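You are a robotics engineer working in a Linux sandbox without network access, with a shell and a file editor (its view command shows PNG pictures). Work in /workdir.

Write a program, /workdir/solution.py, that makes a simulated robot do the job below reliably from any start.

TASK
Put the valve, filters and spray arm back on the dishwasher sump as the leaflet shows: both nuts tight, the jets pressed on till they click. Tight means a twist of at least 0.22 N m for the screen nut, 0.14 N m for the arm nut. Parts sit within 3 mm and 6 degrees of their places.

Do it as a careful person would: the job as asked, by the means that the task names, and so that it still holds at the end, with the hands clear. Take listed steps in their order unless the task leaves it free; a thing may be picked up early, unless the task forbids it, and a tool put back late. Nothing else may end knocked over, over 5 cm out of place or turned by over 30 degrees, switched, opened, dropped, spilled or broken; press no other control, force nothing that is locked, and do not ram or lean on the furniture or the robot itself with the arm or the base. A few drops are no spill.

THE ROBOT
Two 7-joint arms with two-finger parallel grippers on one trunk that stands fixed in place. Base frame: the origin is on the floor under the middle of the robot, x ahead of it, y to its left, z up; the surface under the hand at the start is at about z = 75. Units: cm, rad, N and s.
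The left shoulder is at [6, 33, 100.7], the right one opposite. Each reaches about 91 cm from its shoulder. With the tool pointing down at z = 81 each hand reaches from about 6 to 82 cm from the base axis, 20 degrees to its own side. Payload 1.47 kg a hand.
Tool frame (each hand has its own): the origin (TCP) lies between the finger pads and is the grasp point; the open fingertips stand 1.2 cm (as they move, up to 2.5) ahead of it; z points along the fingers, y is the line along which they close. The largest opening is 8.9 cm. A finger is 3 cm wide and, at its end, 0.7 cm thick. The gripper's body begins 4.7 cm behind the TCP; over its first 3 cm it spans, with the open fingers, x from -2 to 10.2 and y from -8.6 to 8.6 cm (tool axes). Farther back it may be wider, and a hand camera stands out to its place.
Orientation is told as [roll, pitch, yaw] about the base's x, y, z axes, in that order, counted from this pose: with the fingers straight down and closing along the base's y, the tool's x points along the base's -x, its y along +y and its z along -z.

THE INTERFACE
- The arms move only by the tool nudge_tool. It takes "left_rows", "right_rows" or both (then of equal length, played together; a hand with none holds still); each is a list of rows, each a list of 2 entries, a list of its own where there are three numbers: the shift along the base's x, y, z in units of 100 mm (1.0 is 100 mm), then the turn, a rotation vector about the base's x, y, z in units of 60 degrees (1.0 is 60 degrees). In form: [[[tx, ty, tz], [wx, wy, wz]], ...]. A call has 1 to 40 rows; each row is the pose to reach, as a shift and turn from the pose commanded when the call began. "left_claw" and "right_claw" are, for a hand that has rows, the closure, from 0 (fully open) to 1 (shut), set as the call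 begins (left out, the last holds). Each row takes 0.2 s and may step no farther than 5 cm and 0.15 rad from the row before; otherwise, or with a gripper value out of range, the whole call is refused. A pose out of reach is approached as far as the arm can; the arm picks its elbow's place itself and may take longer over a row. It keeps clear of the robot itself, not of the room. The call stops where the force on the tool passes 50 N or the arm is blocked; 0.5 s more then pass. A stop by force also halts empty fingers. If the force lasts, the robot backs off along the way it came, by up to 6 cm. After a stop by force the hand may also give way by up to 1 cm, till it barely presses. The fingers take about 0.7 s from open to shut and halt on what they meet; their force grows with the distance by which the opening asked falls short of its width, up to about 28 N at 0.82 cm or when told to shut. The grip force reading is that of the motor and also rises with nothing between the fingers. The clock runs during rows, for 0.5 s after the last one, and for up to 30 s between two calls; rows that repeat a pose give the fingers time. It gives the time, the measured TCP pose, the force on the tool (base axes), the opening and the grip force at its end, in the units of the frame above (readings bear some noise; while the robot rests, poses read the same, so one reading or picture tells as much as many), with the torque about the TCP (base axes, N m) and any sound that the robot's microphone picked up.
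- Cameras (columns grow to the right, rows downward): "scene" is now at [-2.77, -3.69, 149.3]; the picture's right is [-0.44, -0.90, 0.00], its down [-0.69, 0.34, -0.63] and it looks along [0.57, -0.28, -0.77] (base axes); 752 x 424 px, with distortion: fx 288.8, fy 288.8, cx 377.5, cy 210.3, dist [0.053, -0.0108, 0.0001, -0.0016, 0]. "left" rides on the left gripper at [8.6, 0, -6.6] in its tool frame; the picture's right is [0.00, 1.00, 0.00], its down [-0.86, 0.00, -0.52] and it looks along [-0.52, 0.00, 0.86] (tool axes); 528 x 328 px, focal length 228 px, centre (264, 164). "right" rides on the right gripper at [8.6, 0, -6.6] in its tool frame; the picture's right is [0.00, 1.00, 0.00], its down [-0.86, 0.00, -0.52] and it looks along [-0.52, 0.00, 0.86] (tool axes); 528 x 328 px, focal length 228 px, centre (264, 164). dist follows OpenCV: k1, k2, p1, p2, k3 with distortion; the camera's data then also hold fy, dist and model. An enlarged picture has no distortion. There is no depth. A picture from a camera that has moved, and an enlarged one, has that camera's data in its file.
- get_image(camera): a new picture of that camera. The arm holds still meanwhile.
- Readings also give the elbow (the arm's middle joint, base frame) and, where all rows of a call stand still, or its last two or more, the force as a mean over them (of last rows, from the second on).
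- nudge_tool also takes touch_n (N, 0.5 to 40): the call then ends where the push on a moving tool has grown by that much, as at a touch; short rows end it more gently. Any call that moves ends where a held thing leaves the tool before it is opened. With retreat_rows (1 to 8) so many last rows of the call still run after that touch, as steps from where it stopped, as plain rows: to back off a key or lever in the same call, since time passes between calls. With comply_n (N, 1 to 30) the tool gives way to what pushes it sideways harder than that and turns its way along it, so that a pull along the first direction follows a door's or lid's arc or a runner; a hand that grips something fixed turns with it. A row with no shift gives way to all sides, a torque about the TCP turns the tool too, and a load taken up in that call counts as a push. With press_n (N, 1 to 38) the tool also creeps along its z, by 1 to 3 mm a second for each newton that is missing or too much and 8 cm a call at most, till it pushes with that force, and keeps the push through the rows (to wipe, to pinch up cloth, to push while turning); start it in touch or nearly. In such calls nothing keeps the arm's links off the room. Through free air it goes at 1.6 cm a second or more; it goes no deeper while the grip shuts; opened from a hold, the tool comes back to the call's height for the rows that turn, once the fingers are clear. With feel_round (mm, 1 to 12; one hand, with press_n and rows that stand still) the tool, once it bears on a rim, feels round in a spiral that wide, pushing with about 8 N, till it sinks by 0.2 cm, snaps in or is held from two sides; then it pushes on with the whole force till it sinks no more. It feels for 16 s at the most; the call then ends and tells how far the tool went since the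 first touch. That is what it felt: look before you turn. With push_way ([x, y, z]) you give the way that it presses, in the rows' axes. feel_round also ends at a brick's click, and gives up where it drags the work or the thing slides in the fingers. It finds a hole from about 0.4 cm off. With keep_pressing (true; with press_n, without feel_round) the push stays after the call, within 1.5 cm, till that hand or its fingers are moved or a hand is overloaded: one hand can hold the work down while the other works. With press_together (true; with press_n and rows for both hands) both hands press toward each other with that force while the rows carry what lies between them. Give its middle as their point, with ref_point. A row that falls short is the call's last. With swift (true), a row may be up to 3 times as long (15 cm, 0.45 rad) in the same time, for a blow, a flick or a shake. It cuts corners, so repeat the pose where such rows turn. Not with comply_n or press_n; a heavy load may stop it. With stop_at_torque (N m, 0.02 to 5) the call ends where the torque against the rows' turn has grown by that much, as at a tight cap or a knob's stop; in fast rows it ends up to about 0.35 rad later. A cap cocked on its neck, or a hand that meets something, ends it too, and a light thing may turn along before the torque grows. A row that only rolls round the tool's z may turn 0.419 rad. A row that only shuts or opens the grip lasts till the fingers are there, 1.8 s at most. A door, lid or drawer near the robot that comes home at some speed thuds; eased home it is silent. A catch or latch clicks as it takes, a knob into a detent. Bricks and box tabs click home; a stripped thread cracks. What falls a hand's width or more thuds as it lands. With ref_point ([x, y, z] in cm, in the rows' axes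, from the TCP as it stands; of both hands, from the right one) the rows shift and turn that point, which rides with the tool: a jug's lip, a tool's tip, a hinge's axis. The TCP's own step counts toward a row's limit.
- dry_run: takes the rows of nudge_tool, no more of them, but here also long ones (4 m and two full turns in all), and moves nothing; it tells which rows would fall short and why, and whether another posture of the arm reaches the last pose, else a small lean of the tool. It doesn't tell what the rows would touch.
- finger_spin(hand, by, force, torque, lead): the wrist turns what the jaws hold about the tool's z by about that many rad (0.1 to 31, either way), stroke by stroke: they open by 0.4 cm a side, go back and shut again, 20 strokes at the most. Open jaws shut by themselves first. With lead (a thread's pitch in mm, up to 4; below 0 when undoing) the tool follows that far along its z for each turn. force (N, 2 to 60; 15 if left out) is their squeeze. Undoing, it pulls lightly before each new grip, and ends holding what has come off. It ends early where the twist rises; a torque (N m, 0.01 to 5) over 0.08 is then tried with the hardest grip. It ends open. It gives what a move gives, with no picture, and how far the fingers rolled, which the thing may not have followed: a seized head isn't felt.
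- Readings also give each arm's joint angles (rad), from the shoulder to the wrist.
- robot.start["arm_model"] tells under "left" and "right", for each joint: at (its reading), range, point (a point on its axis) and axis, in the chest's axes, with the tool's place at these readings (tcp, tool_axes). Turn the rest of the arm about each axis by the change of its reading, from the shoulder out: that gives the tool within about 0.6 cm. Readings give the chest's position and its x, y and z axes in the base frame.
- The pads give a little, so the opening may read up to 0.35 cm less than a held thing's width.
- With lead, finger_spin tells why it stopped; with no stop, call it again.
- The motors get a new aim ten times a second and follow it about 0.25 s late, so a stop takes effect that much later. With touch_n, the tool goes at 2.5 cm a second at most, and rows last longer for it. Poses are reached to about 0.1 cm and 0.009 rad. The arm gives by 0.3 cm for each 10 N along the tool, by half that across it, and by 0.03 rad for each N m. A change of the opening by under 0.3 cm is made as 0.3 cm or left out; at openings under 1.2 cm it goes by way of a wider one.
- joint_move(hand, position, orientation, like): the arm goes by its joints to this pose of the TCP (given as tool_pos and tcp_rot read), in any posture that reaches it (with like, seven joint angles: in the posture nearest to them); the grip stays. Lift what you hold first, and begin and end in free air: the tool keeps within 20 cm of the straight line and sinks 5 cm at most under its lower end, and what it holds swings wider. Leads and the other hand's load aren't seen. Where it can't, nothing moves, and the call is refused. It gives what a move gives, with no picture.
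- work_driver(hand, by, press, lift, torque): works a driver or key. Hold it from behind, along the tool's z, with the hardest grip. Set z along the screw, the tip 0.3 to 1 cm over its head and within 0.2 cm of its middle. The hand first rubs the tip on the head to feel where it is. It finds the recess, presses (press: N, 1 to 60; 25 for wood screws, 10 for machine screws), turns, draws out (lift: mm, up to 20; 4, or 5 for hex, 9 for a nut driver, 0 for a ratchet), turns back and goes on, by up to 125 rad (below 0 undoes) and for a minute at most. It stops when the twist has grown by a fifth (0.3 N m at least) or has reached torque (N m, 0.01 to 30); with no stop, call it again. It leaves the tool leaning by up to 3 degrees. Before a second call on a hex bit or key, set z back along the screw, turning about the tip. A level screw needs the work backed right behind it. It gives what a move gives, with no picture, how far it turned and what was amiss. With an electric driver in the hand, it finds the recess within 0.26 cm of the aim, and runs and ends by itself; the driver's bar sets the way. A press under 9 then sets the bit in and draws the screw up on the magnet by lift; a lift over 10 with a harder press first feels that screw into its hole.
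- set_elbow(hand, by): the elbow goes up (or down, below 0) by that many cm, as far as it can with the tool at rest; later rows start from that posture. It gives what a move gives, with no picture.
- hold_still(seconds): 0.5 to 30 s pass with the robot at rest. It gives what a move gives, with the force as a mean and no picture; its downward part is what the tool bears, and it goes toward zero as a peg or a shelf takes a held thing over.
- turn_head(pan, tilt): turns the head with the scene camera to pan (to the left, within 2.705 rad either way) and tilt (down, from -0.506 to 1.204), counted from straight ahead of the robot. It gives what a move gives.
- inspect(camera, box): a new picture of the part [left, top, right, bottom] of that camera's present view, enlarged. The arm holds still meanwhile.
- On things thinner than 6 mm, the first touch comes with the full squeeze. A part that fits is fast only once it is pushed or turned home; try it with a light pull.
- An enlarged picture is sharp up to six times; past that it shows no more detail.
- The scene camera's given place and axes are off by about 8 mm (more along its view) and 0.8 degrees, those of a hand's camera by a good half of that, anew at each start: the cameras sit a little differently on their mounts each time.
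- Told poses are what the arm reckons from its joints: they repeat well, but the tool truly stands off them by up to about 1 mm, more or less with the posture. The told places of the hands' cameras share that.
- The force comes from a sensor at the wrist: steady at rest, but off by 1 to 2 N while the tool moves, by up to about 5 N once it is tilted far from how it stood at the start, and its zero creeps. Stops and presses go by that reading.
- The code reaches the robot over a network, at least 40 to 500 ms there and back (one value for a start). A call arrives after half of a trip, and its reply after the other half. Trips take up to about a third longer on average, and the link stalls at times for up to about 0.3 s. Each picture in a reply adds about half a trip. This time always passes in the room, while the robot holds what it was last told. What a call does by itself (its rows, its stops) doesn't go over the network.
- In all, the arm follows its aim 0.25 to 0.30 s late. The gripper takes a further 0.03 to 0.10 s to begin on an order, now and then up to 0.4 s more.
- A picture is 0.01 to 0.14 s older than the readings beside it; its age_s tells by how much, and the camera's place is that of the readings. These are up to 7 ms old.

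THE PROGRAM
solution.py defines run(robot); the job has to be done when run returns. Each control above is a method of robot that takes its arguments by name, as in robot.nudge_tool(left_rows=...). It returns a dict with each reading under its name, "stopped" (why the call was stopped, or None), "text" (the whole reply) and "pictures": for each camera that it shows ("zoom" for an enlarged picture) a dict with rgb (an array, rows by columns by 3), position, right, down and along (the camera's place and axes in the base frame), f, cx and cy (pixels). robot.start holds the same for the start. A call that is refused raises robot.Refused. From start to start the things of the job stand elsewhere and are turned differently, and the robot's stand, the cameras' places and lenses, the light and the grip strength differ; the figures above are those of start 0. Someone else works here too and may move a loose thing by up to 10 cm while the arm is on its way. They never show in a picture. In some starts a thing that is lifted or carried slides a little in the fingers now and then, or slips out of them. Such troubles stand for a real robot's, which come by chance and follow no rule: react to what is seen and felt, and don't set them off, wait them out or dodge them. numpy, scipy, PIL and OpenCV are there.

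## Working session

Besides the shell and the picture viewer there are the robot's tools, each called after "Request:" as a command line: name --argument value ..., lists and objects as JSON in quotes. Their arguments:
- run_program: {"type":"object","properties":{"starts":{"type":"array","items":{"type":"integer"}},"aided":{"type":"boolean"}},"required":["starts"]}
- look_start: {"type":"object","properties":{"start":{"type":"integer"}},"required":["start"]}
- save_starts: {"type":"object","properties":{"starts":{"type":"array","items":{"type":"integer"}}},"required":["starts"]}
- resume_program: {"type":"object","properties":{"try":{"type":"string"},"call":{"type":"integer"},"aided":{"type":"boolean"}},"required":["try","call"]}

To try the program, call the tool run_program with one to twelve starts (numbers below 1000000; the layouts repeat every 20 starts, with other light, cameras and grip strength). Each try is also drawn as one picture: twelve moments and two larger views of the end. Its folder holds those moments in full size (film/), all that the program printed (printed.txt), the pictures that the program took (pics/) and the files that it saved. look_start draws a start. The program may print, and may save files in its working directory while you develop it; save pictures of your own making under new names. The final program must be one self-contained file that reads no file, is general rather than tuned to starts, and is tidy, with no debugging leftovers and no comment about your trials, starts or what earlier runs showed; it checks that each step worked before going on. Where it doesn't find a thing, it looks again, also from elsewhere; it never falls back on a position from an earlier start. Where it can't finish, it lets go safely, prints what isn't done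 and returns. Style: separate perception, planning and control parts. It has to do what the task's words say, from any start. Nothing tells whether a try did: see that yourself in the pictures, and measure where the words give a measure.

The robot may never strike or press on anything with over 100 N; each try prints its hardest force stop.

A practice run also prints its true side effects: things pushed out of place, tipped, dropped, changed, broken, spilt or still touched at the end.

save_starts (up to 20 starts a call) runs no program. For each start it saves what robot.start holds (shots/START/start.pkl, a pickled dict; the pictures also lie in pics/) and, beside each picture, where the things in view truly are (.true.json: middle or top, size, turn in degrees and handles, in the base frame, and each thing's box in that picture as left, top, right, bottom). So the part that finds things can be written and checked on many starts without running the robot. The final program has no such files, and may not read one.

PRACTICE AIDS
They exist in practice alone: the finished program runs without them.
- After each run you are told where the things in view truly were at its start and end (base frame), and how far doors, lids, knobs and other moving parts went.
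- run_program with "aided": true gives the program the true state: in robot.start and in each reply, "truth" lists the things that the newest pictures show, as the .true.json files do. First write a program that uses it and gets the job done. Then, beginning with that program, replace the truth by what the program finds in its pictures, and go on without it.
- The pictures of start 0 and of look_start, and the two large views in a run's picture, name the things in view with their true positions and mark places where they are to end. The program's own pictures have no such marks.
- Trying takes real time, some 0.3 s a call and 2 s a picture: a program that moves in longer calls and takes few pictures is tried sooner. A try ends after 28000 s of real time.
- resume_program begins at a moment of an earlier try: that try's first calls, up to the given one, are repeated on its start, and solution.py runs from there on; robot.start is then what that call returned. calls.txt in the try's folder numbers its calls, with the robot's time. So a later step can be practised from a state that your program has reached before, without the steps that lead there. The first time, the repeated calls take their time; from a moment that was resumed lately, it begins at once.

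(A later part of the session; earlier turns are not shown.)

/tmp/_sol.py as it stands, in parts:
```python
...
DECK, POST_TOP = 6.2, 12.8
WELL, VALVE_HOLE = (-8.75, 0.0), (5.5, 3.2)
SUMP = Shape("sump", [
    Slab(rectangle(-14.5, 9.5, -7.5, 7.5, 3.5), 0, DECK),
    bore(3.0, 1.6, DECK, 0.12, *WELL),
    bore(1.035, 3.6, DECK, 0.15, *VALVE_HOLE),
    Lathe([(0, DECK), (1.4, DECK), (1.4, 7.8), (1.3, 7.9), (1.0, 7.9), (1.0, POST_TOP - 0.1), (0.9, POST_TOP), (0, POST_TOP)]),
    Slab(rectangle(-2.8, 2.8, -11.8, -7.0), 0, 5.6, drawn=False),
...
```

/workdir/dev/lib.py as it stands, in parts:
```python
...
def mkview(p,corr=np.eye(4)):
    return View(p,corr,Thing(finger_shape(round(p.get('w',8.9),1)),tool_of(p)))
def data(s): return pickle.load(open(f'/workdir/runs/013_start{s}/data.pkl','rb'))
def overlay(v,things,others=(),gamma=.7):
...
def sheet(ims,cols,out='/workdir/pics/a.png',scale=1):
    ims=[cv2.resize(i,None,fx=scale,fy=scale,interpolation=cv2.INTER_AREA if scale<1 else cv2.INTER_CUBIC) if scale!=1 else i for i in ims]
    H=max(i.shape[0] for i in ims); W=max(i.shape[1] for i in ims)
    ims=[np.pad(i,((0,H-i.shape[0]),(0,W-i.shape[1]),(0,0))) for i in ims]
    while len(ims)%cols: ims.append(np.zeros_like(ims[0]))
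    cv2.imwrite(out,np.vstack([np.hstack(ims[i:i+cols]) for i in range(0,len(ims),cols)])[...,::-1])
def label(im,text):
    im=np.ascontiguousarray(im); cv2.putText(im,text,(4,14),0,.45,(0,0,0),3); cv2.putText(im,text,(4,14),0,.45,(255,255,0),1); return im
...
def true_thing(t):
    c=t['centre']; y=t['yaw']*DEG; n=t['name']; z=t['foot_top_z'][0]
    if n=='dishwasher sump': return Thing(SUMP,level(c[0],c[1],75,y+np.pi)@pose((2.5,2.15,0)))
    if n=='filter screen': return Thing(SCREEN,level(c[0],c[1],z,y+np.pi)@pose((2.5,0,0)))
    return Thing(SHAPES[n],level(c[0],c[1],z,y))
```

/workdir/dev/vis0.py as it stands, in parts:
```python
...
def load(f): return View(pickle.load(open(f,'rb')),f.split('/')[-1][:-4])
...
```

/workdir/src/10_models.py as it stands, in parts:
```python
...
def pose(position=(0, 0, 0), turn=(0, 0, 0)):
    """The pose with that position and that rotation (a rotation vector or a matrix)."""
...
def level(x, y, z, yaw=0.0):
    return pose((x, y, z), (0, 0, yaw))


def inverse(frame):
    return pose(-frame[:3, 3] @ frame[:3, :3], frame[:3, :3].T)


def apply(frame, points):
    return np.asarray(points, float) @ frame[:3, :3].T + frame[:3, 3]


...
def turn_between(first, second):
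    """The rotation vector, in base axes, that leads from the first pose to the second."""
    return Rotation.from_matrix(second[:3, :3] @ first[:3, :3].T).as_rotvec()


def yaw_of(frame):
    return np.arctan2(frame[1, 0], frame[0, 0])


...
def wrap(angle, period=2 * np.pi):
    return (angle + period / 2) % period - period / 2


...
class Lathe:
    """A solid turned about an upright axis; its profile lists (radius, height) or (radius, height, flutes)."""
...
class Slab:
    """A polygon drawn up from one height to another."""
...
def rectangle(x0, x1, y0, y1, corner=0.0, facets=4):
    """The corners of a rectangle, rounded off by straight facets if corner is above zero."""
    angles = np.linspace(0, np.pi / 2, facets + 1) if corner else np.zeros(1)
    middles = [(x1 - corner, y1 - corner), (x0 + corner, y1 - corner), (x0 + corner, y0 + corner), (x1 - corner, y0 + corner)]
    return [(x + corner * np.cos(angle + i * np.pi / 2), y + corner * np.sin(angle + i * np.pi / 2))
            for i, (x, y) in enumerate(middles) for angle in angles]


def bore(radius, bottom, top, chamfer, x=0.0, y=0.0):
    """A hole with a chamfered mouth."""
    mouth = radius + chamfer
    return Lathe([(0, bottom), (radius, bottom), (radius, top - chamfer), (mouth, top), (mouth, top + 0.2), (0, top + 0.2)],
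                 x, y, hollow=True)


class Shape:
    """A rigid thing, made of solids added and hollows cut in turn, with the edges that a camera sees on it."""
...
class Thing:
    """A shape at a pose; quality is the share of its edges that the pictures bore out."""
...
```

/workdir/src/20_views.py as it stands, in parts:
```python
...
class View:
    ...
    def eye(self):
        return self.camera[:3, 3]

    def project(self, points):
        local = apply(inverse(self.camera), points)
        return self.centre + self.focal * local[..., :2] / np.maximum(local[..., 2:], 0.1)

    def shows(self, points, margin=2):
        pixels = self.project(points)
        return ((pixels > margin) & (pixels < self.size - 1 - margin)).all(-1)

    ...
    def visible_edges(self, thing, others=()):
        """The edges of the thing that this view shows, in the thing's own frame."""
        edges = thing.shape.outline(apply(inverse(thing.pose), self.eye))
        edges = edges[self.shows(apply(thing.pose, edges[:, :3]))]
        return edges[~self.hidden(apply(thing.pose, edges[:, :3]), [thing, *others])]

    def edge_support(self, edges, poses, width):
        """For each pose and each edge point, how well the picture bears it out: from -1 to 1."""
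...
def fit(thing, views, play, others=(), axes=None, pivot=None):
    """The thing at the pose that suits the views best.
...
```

View /workdir/pics/a.png

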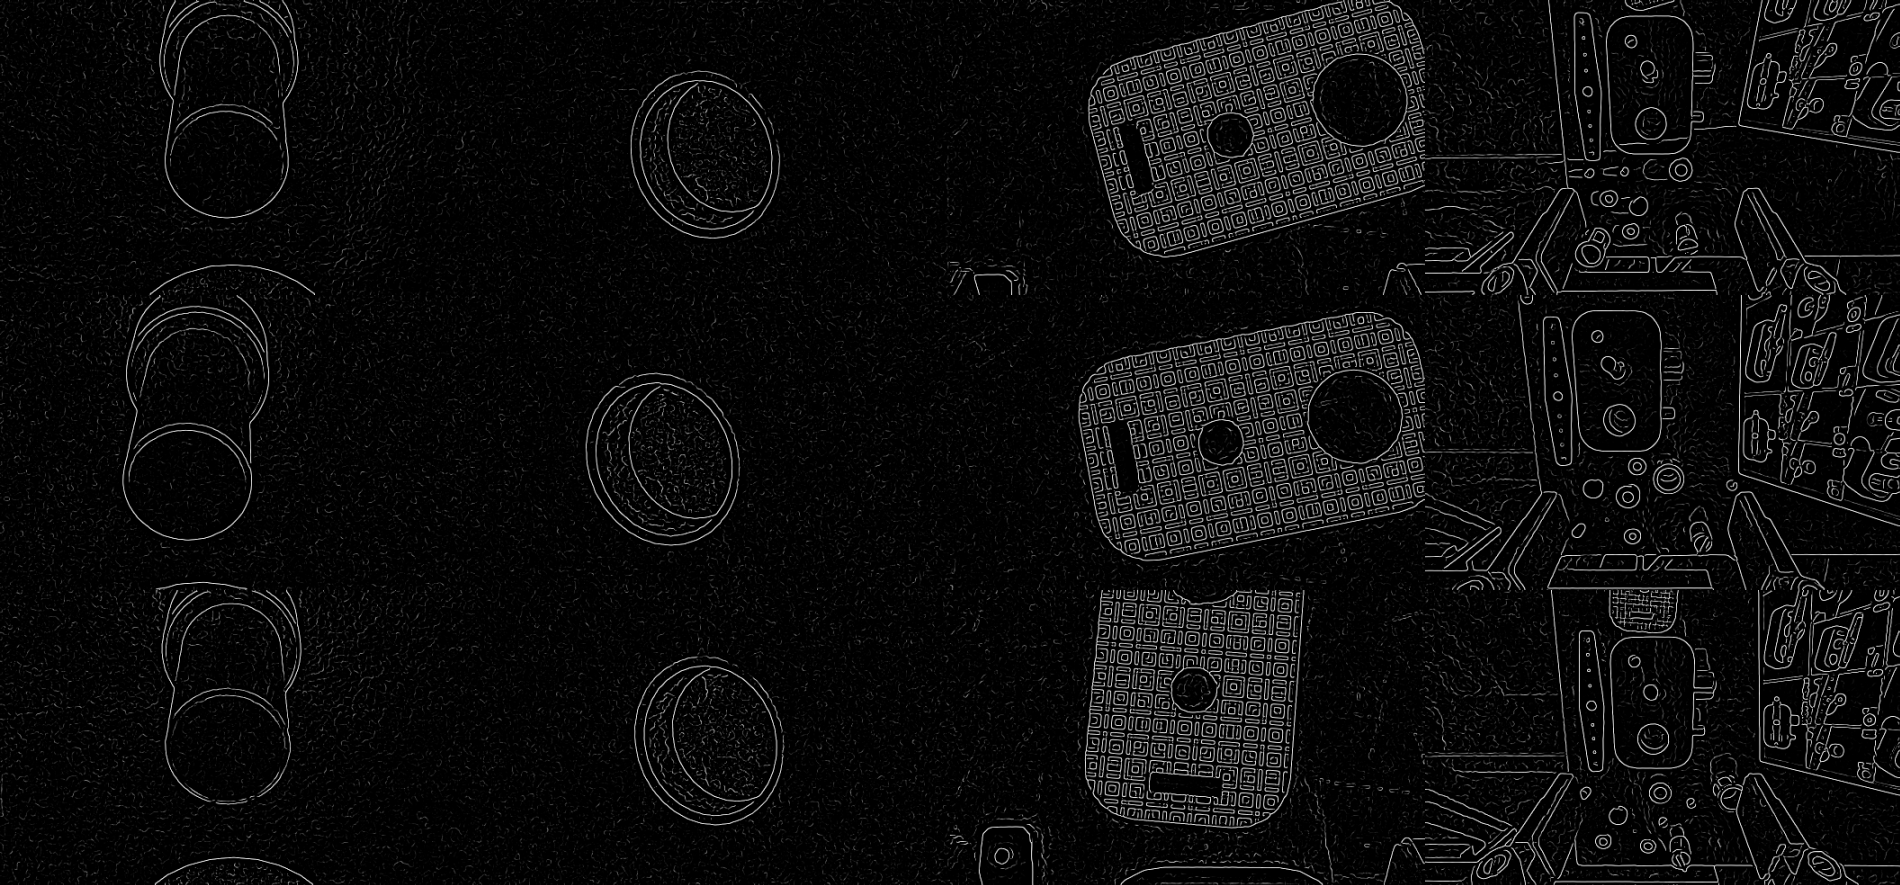

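```bash
cd /workdir; sed -i '/reach = 0.5 + 0.0/d' src/20_views.py; cat >> src/20_views.py <<'E'


def calibrate(sightings):
    """How the hand camera truly sits on its mount, and where the sump stands, from (view, fitted sump) pairs.

    Returns the correction of the camera's told pose, the sump, and the worst misfit in cm.
    """
    marks = np.array([(0, 0, POST_TOP), (0, 0, DECK), (*WELL, DECK), (*VALVE_HOLE, DECK), (-4, -6, DECK), (-4, 6, DECK)])
    seen = []
    for view, sump in sightings:
        points = apply(sump.pose, marks)
        seen.append((view.told, marks[view.shows(points)], apply(inverse(view.camera), points[view.shows(points)])))
    first = sightings[0][1].pose

    def misfits(values):
        correction, sump = pose(values[:3], values[3:6]), first @ level(*values[6:])
        gaps = [apply(inverse(told @ correction) @ sump, own) for told, own, _ in seen]
        return np.vstack([local * measured[:, 2:] / local[:, 2:] - measured + 0.2 * (local - measured)
                          for local, (_, _, measured) in zip(gaps, seen)])

    doubt = np.array([0.04] * 3 + [2.0] * 3 + [0, 0, 0.2, 0])
    values = least_squares(lambda values: np.r_[misfits(values).ravel(), doubt * values], np.zeros(10),
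                           loss="soft_l1", f_scale=0.05).x
    return pose(values[:3], values[3:6]), Thing(SUMP, first @ level(*values[6:])), abs(misfits(values)).max()
E
cat > dev/t2.py <<'E'
exec(open('/workdir/dev/lib.py').read())
out={}; ims=[]
for s in range(12):
    D=data(s); S=[true_thing(t) for t in D['truth'] if t['name']=='dishwasher sump'][0]
    corr=np.eye(4); t0=time.time(); cur=S
    for it in range(2):
        si=[]
        for i in range(6):
            vs=[mkview(D['pics'][f'c{i}_{k}'],corr) for k in('well','post','hole')]
            f=fit(cur,vs,[1,1,.6,0,0,.04] if it==0 else [.2,.2,.2,.01,.01,.01]); si+=[(v,f) for v in vs]
            if it==1 and s==6 and i in(0,2,4): ims+=[overlay(v,[f]) for v in vs]
        corr,cur,worst=calibrate(si)
        print(s,it,corr[:3,3],turn_between(np.eye(4),corr),cur.place-S.place,round(wrap(yaw_of(cur.pose)),4),round(worst,3),[round(f.quality,2) for _,f in si[::3]],round(time.time()-t0,1))
    out[s]=(corr,cur.pose)
pickle.dump(out,open('dev/cal.pkl','wb')); sheet(ims,3,scale=1.15)
E
python3 dev/t2.py
```

```text
0 0 [-0.817 -0.116 -0.796] [-0.002  0.001 -0.001] [ 0.079 -0.072  0.039] 0.0032 0.064 [0.57, 0.56, 0.51, 0.54, 0.56, 0.56] 2.0
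0 1 [-0.828 -0.113 -0.834] [-0.001  0.001 -0.001] [ 0.104 -0.083  0.022] 0.0044 0.033 [0.58, 0.58, 0.55, 0.56, 0.62, 0.58] 3.8
1 0 [-0.041  0.438 -0.596] [-0.001  0.001  0.001] [0.041 0.059 0.082] 0.0052 0.082 [0.51, 0.47, 0.48, 0.46, 0.49, 0.56] 2.2
1 1 [-0.037  0.361 -0.618] [-0.004  0.     0.004] [0.081 0.076 0.006] 0.0026 0.032 [0.57, 0.5, 0.52, 0.48, 0.52, 0.59] 4.4
2 0 [ 0.164 -0.027 -0.49 ] [-0.005 -0.002  0.007] [ 0.051  0.07  -0.073] -0.0037 0.092 [0.47, 0.46, 0.45, 0.47, 0.51, 0.5] 2.0
2 1 [ 0.166 -0.124 -0.467] [-0.008 -0.001  0.008] [ 0.091  0.066 -0.156] -0.0038 0.078 [0.55, 0.51, 0.53, 0.51, 0.56, 0.58] 3.8
3 0 [ 0.09   0.259 -0.445] [ 0.001 -0.002 -0.003] [ 0.051  0.091 -0.022] 0.003 0.074 [0.53, 0.48, 0.49, 0.49, 0.53, 0.53] 2.0
3 1 [ 0.144  0.285 -0.448] [ 0.002 -0.004 -0.003] [ 0.055  0.078 -0.007] 0.0016 0.043 [0.57, 0.54, 0.54, 0.51, 0.54, 0.58] 3.8
4 0 [ 0.267  0.338 -0.728] [-0.002 -0.004 -0.002] [0.011 0.089 0.036] 0.0081 0.07 [0.5, 0.4, 0.44, 0.48, 0.5, 0.47] 2.0
4 1 [ 0.323  0.362 -0.723] [-0.    -0.007 -0.003] [0.022 0.08  0.01 ] 0.0082 0.04 [0.55, 0.49, 0.51, 0.48, 0.53, 0.56] 3.7
5 0 [-0.22   0.405  0.016] [-0.007  0.004 -0.004] [0.163 0.039 0.112] 0.0008 0.131 [0.5, 0.49, 0.47, 0.48, 0.44, 0.51] 2.0
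5 1 [-0.269  0.327  0.115] [-0.008  0.006 -0.005] [0.187 0.044 0.004] 0.0024 0.044 [0.54, 0.53, 0.5, 0.5, 0.54, 0.6] 3.8
6 0 [ 0.71  -0.329 -0.006] [-0.001  0.004 -0.003] [-0.059  0.106  0.026] -0.0008 0.07 [0.52, 0.5, 0.47, 0.48, 0.48, 0.49] 1.9
6 1 [ 0.683 -0.337  0.003] [-0.001  0.005 -0.004] [-0.051  0.135  0.008] 0.0002 0.055 [0.55, 0.5, 0.51, 0.48, 0.53, 0.55] 3.8
7 0 [0.22  0.312 0.294] [0.001 0.    0.006] [-0.049  0.118 -0.024] -0.0009 0.098 [0.55, 0.49, 0.5, 0.48, 0.55, 0.59] 1.9
7 1 [0.208 0.325 0.309] [0.001 0.001 0.006] [-0.04   0.13  -0.041] -0.0008 0.033 [0.57, 0.5, 0.52, 0.51, 0.56, 0.6] 3.6
8 0 [-0.087 -0.159 -0.871] [ 0.002 -0.001 -0.003] [ 0.014  0.046 -0.076] 0.0086 0.077 [0.55, 0.47, 0.51, 0.51, 0.53, 0.55] 1.9
8 1 [-0.047 -0.109 -0.886] [ 0.004 -0.003 -0.002] [ 0.018  0.042 -0.088] 0.0076 0.048 [0.57, 0.53, 0.55, 0.56, 0.57, 0.59] 3.5
9 0 [ 0.072 -0.287  0.766] [ 0.005  0.005 -0.012] [-0.065  0.027 -0.054] 0.0008 0.082 [0.55, 0.5, 0.5, 0.49, 0.52, 0.55] 1.9
9 1 [ 0.055 -0.22   0.793] [ 0.008  0.006 -0.013] [-0.061  0.037 -0.043] 0.0027 0.038 [0.59, 0.57, 0.55, 0.56, 0.61, 0.59] 3.6
10 0 [ 0.134 -0.076  0.344] [-0.002 -0.001  0.004] [0.123 0.134 0.03 ] 0.0016 0.055 [0.52, 0.49, 0.46, 0.5, 0.55, 0.53] 2.1
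10 1 [ 0.12  -0.071  0.388] [-0.001 -0.     0.003] [ 0.148  0.131 -0.014] 0.0033 0.027 [0.55, 0.51, 0.51, 0.53, 0.58, 0.56] 3.8
11 0 [-0.359 -0.01  -0.016] [ 0.002  0.004 -0.001] [ 0.05  -0.01  -0.066] -0.0015 0.081 [0.56, 0.54, 0.53, 0.44, 0.45, 0.54] 2.1
11 1 [-0.398  0.059 -0.058] [ 0.004  0.006 -0.   ] [ 0.055 -0.004 -0.037] -0.0009 0.042 [0.58, 0.54, 0.54, 0.53, 0.52, 0.6] 3.8
```

View /workdir/pics/a.png

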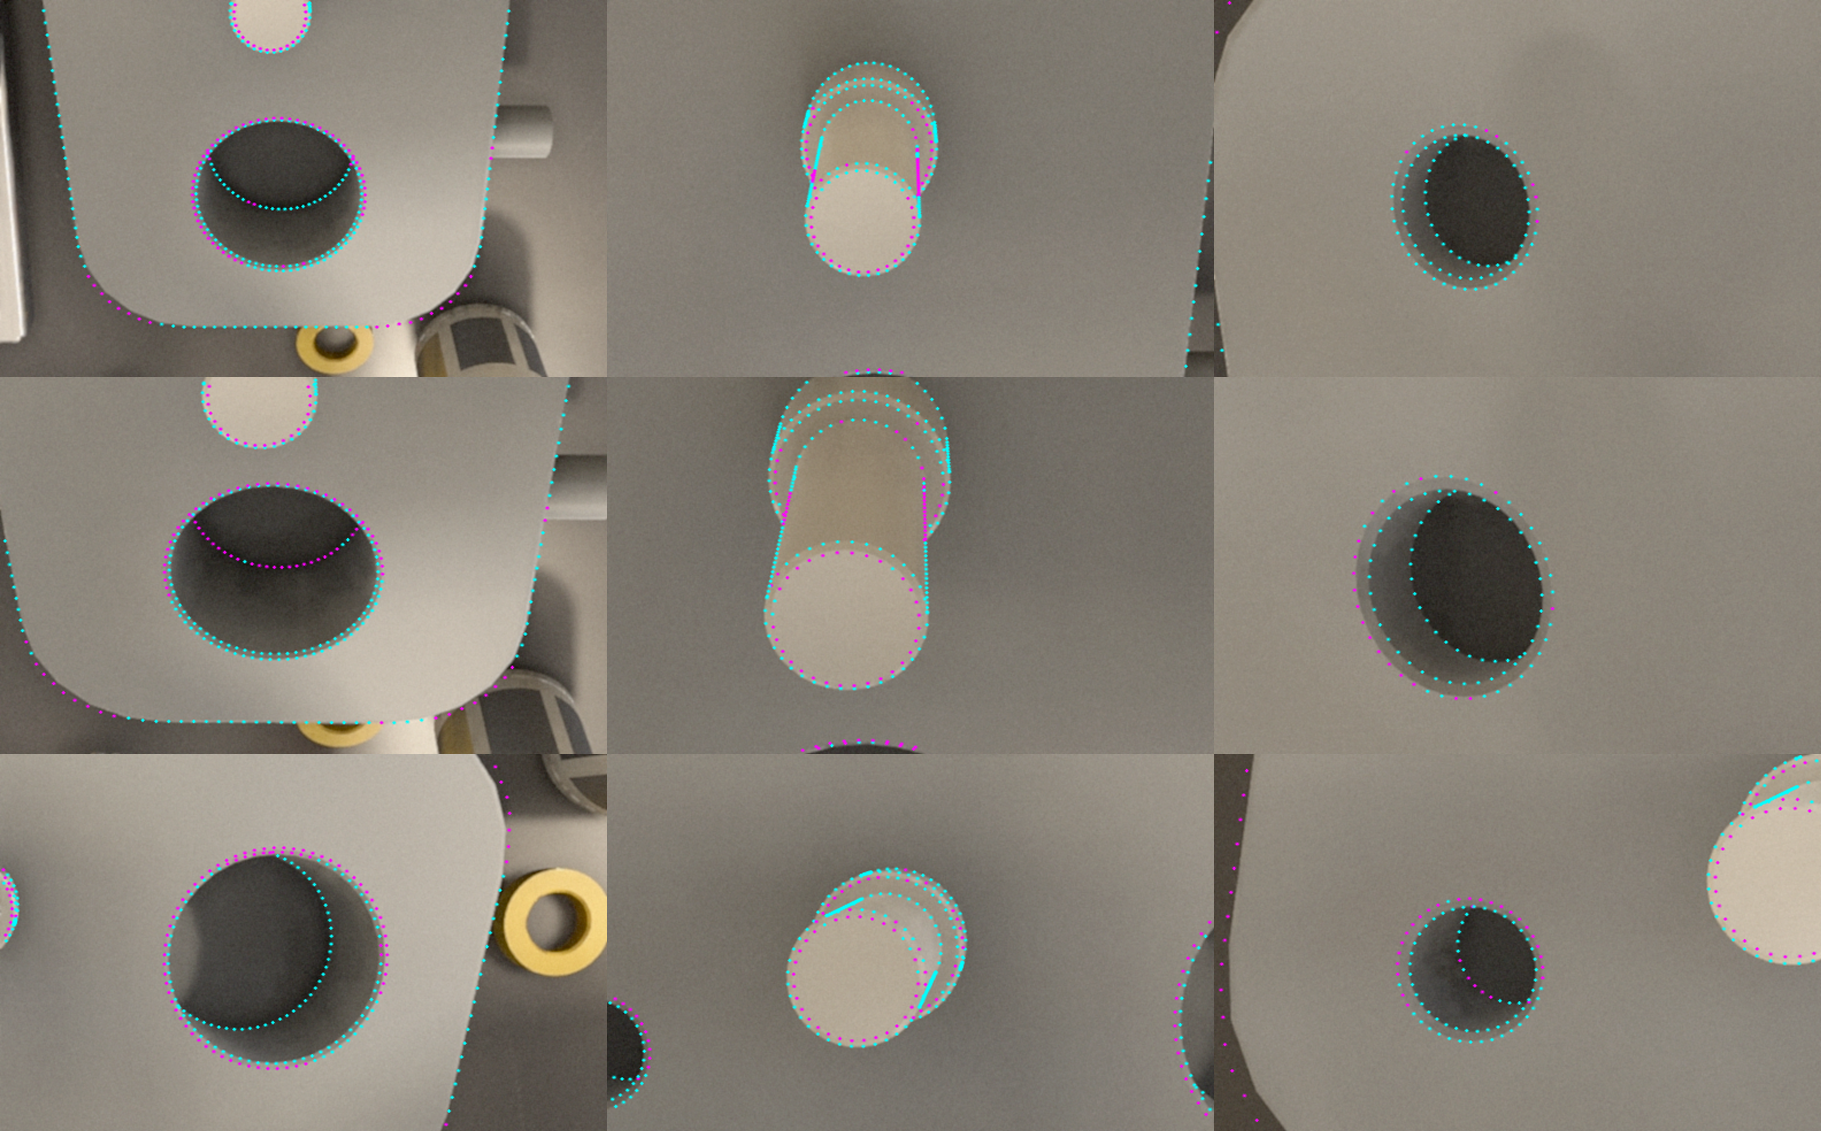

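```bash
cd /workdir; cat > dev/geo.py <<'E'
exec(open('/workdir/dev/lib.py').read())
CAL=pickle.load(open('/workdir/dev/cal.pkl','rb'))
def refine(build,G,groups,play,rounds=3,first=None,rng=None,wpx=1.5):
    """groups: list of [views, pose]"""
    for r in range(rounds):
        sh=build(G)
        for g in groups:
            f=fit(Thing(sh,g[1]),g[0],first if r==0 and first else play); g[1]=f.pose; g[2:]=[f.quality]
        print('quality',np.round([g[2] for g in groups],2))
        for k in G:
            base=build(G); R=(rng or {}).get(k,.12)/(1+r)
            def score(val):
                s=build({**G,k:val}); tot=0;n=0
                for vs,P,_ in groups:
                    for v in vs:
                        e=v.visible_edges(Thing(s,P))
                        if len(e): tot+=v.edge_support(e,P[None],wpx+(rounds-1-r)*.7)[0].sum(); n+=len(e)
                return tot/n
            xs=G[k]+np.linspace(-R,R,7); xs=xs[xs>0.011] if G[k]>0 else xs; ys=np.array([score(x) for x in xs]); i=int(np.clip(ys.argmax(),1,len(xs)-2))
            a,b,c=ys[i-1:i+2]; G[k]=round(float(xs[i]+(xs[1]-xs[0])*np.clip(.5*(a-c)/min(a-2*b+c,-1e-9),-1,1)),3)
        print(r,G,flush=True)
    return build(G)
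def parts(name,starts=range(12)):
    out=[]
    for s in starts:
        D=data(s)
        for i,t in enumerate(D['truth']):
            if t['name']==name and f'p{i}' in D['pics']: out.append([[mkview(D['pics'][f'p{i}'],CAL[s][0])],true_thing(t).pose]); break
    return out
E
cat > dev/t3.py <<'E'
exec(open('/workdir/dev/geo.py').read())
def build(g):
    return Shape("sump", [
    Slab(rectangle(g['x0'],g['x1'],-g['hy'],g['hy'],g['cr']), 0, DECK),
    bore(g['wr'], g['wb'], DECK, g['wc'], g['wx'],0),
    bore(g['hr'], g['hb'], DECK, g['hc'], g['hx'],g['hyy']),
    Lathe([(0, DECK), (g['br'], DECK), (g['br'], g['bz']-g['bc']), (g['br']-g['bc'], g['bz']), (g['pr'], g['bz']), (g['pr'], g['pt']-g['pc']), (g['pr']-g['pc'], g['pt']), (0, g['pt'])])])
G=dict(cr=4.0,x0=-14.5,x1=9.5,hy=7.5,wr=3.0,wb=1.6,wc=.08,wx=-8.75,hr=1.035,hb=3.6,hc=.15,hx=5.5,hyy=3.2,br=1.4,bz=7.9,bc=.08,pr=1.,pt=12.8,pc=.08)
groups=[]
for s in(0,2,9):
    D=data(s)
    for i in(0,1,2,4): groups.append([[mkview(D['pics'][f'c{i}_{k}'],CAL[s][0]) for k in('well','post','hole')],CAL[s][1]])
sh=refine(build,G,groups,[.2,.2,.2,.01,.01,.01],rng=dict(cr=.3,wb=.3,hb=.2,wc=.05,hc=.05,bc=.05,pc=.05))
sheet([overlay(v,[Thing(sh,g[1])]) for g in groups[:3] for v in g[0]],3,scale=1.15)
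E
time python3 dev/t3.py
```

```text
quality [0.65 0.62 0.63 0.64 0.62 0.55 0.59 0.59 0.65 0.6  0.62 0.62]
0 {'cr': 4.097, 'x0': -14.494, 'x1': 9.448, 'hy': 7.483, 'wr': 2.953, 'wb': 1.762, 'wc': 0.045, 'wx': -8.73, 'hr': 1.028, 'hb': 3.619, 'hc': 0.118, 'hx': 5.506, 'hyy': 3.208, 'br': 1.412, 'bz': 7.913, 'bc': 0.03, 'pr': 1.009, 'pt': 12.83, 'pc': 0.051}
quality [0.7  0.64 0.65 0.7  0.7  0.62 0.65 0.66 0.7  0.64 0.65 0.67]
1 {'cr': 3.962, 'x0': -14.49, 'x1': 9.44, 'hy': 7.479, 'wr': 2.951, 'wb': 1.817, 'wc': 0.021, 'wx': -8.714, 'hr': 1.042, 'hb': 3.587, 'hc': 0.119, 'hx': 5.512, 'hyy': 3.201, 'br': 1.411, 'bz': 7.906, 'bc': 0.013, 'pr': 1.006, 'pt': 12.835, 'pc': 0.041}
quality [0.75 0.73 0.74 0.76 0.74 0.68 0.73 0.71 0.76 0.73 0.74 0.72]
2 {'cr': 3.916, 'x0': -14.49, 'x1': 9.44, 'hy': 7.481, 'wr': 2.947, 'wb': 1.866, 'wc': 0.015, 'wx': -8.707, 'hr': 1.045, 'hb': 3.593, 'hc': 0.121, 'hx': 5.512, 'hyy': 3.2, 'br': 1.411, 'bz': 7.897, 'bc': 0.013, 'pr': 1.007, 'pt': 12.837, 'pc': 0.024}
real	1m30.906s
user	1m30.886s
sys	0m0.244s
```

View /workdir/pics/a.png

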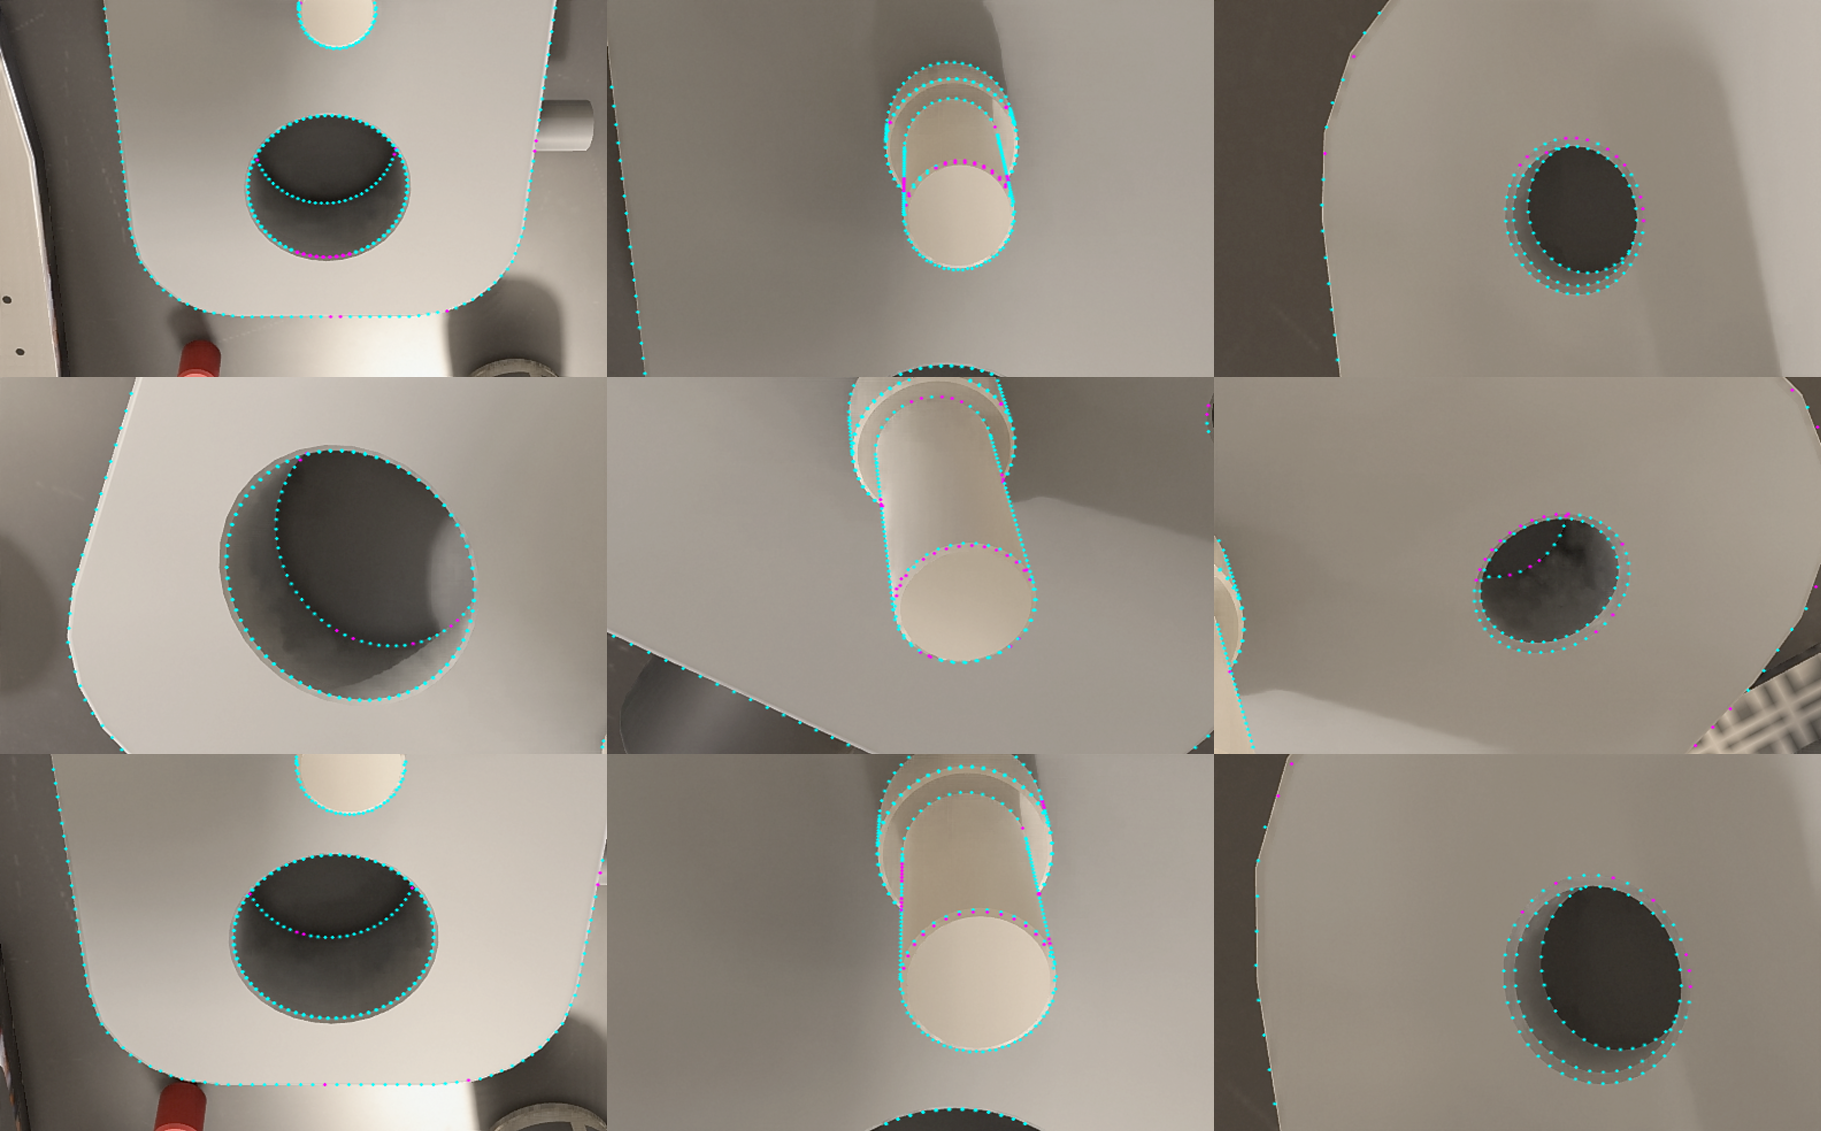

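```bash
cd /workdir; cat > dev/t3.py <<'E'
exec(open('/workdir/dev/geo.py').read())
def build(g):
    return Shape("sump", [
    Slab(rectangle(g['x0'],g['x1'],-g['hy'],g['hy'],g['cr']), 0, DECK),
    bore(g['wr'], g['wb'], DECK, .125, g['wx'],0),
    bore(1.035, 3.6, DECK, .125, g['hx'],g['hyy']),
    Lathe([(0, DECK), (g['br'], DECK), (g['br'], g['bz']-.09), (g['br']-.09, g['bz']), (1, g['bz']), (1, g['pt']-.09), (1-.09, g['pt']), (0, g['pt'])])])
G=dict(cr=4.0,x0=-14.5,x1=9.5,hy=7.5,wr=2.935,wb=1.6,wx=-8.75,hx=5.5,hyy=3.2,br=1.4,bz=7.9,pt=12.8)
groups=[]
for s in(0,2,9):
    D=data(s)
    for i in(0,1,2,4): groups.append([[mkview(D['pics'][f'c{i}_{k}'],CAL[s][0]) for k in('well','post','hole')],CAL[s][1]])
sh=refine(build,G,groups,[.2,.2,.2,.01,.01,.01],rng=dict(cr=.3,wb=.3,hb=.2,wc=.05,hc=.05,bc=.05,pc=.05),wpx=1.0)
E
cat > dev/t4.py <<'E'
exec(open('/workdir/dev/geo.py').read())
ims=[]
for name in('arm nut','screen nut','fine filter','coarse filter','spray arm','spray jet','thrust ring','check valve'):
    sh=SHAPES[name]
    for vs,P in parts(name,(0,4,9)):
        yaw=.27 if 'nut' in name else .06 if name in('spray arm','coarse filter') else 0
        f=fit(Thing(sh,P),vs,[.5,.5,.1,0,0,yaw]); im=overlay(vs[0],[f]); u=vs[0].project(f.middle).astype(int)
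        if name=='spray arm': im=im[:,100:428]
        else: im=cv2.resize(np.pad(im,((200,200),(200,200),(0,0)))[u[1]+200-110:u[1]+200+110,u[0]+200-110:u[0]+200+110],(328,328),interpolation=cv2.INTER_CUBIC)
        ims.append(label(im,f'{f.quality:.2f} {(f.place-P[:3,3]).round(2)} {wrap(yaw_of(f.pose)-yaw_of(P))/DEG:.1f}'))
sheet(ims,6,scale=.97)
E
python3 dev/t3.py & python3 dev/t4.py; wait
```

```text
quality [0.64 0.63 0.63 0.65 0.63 0.56 0.63 0.62 0.65 0.61 0.64 0.64]
0 {'cr': 4.147, 'x0': -14.475, 'x1': 9.451, 'hy': 7.48, 'wr': 2.933, 'wb': 1.769, 'wx': -8.75, 'hx': 5.503, 'hyy': 3.203, 'br': 1.41, 'bz': 7.918, 'pt': 12.845}
quality [0.67 0.65 0.67 0.68 0.66 0.61 0.65 0.65 0.67 0.65 0.68 0.67]
1 {'cr': 4.006, 'x0': -14.459, 'x1': 9.431, 'hy': 7.469, 'wr': 2.935, 'wb': 1.753, 'wx': -8.747, 'hx': 5.504, 'hyy': 3.204, 'br': 1.409, 'bz': 7.923, 'pt': 12.859}
quality [0.68 0.66 0.68 0.7  0.66 0.61 0.67 0.65 0.68 0.66 0.7  0.67]
2 {'cr': 3.972, 'x0': -14.453, 'x1': 9.428, 'hy': 7.468, 'wr': 2.942, 'wb': 1.733, 'wx': -8.735, 'hx': 5.503, 'hyy': 3.203, 'br': 1.406, 'bz': 7.921, 'pt': 12.856}
```

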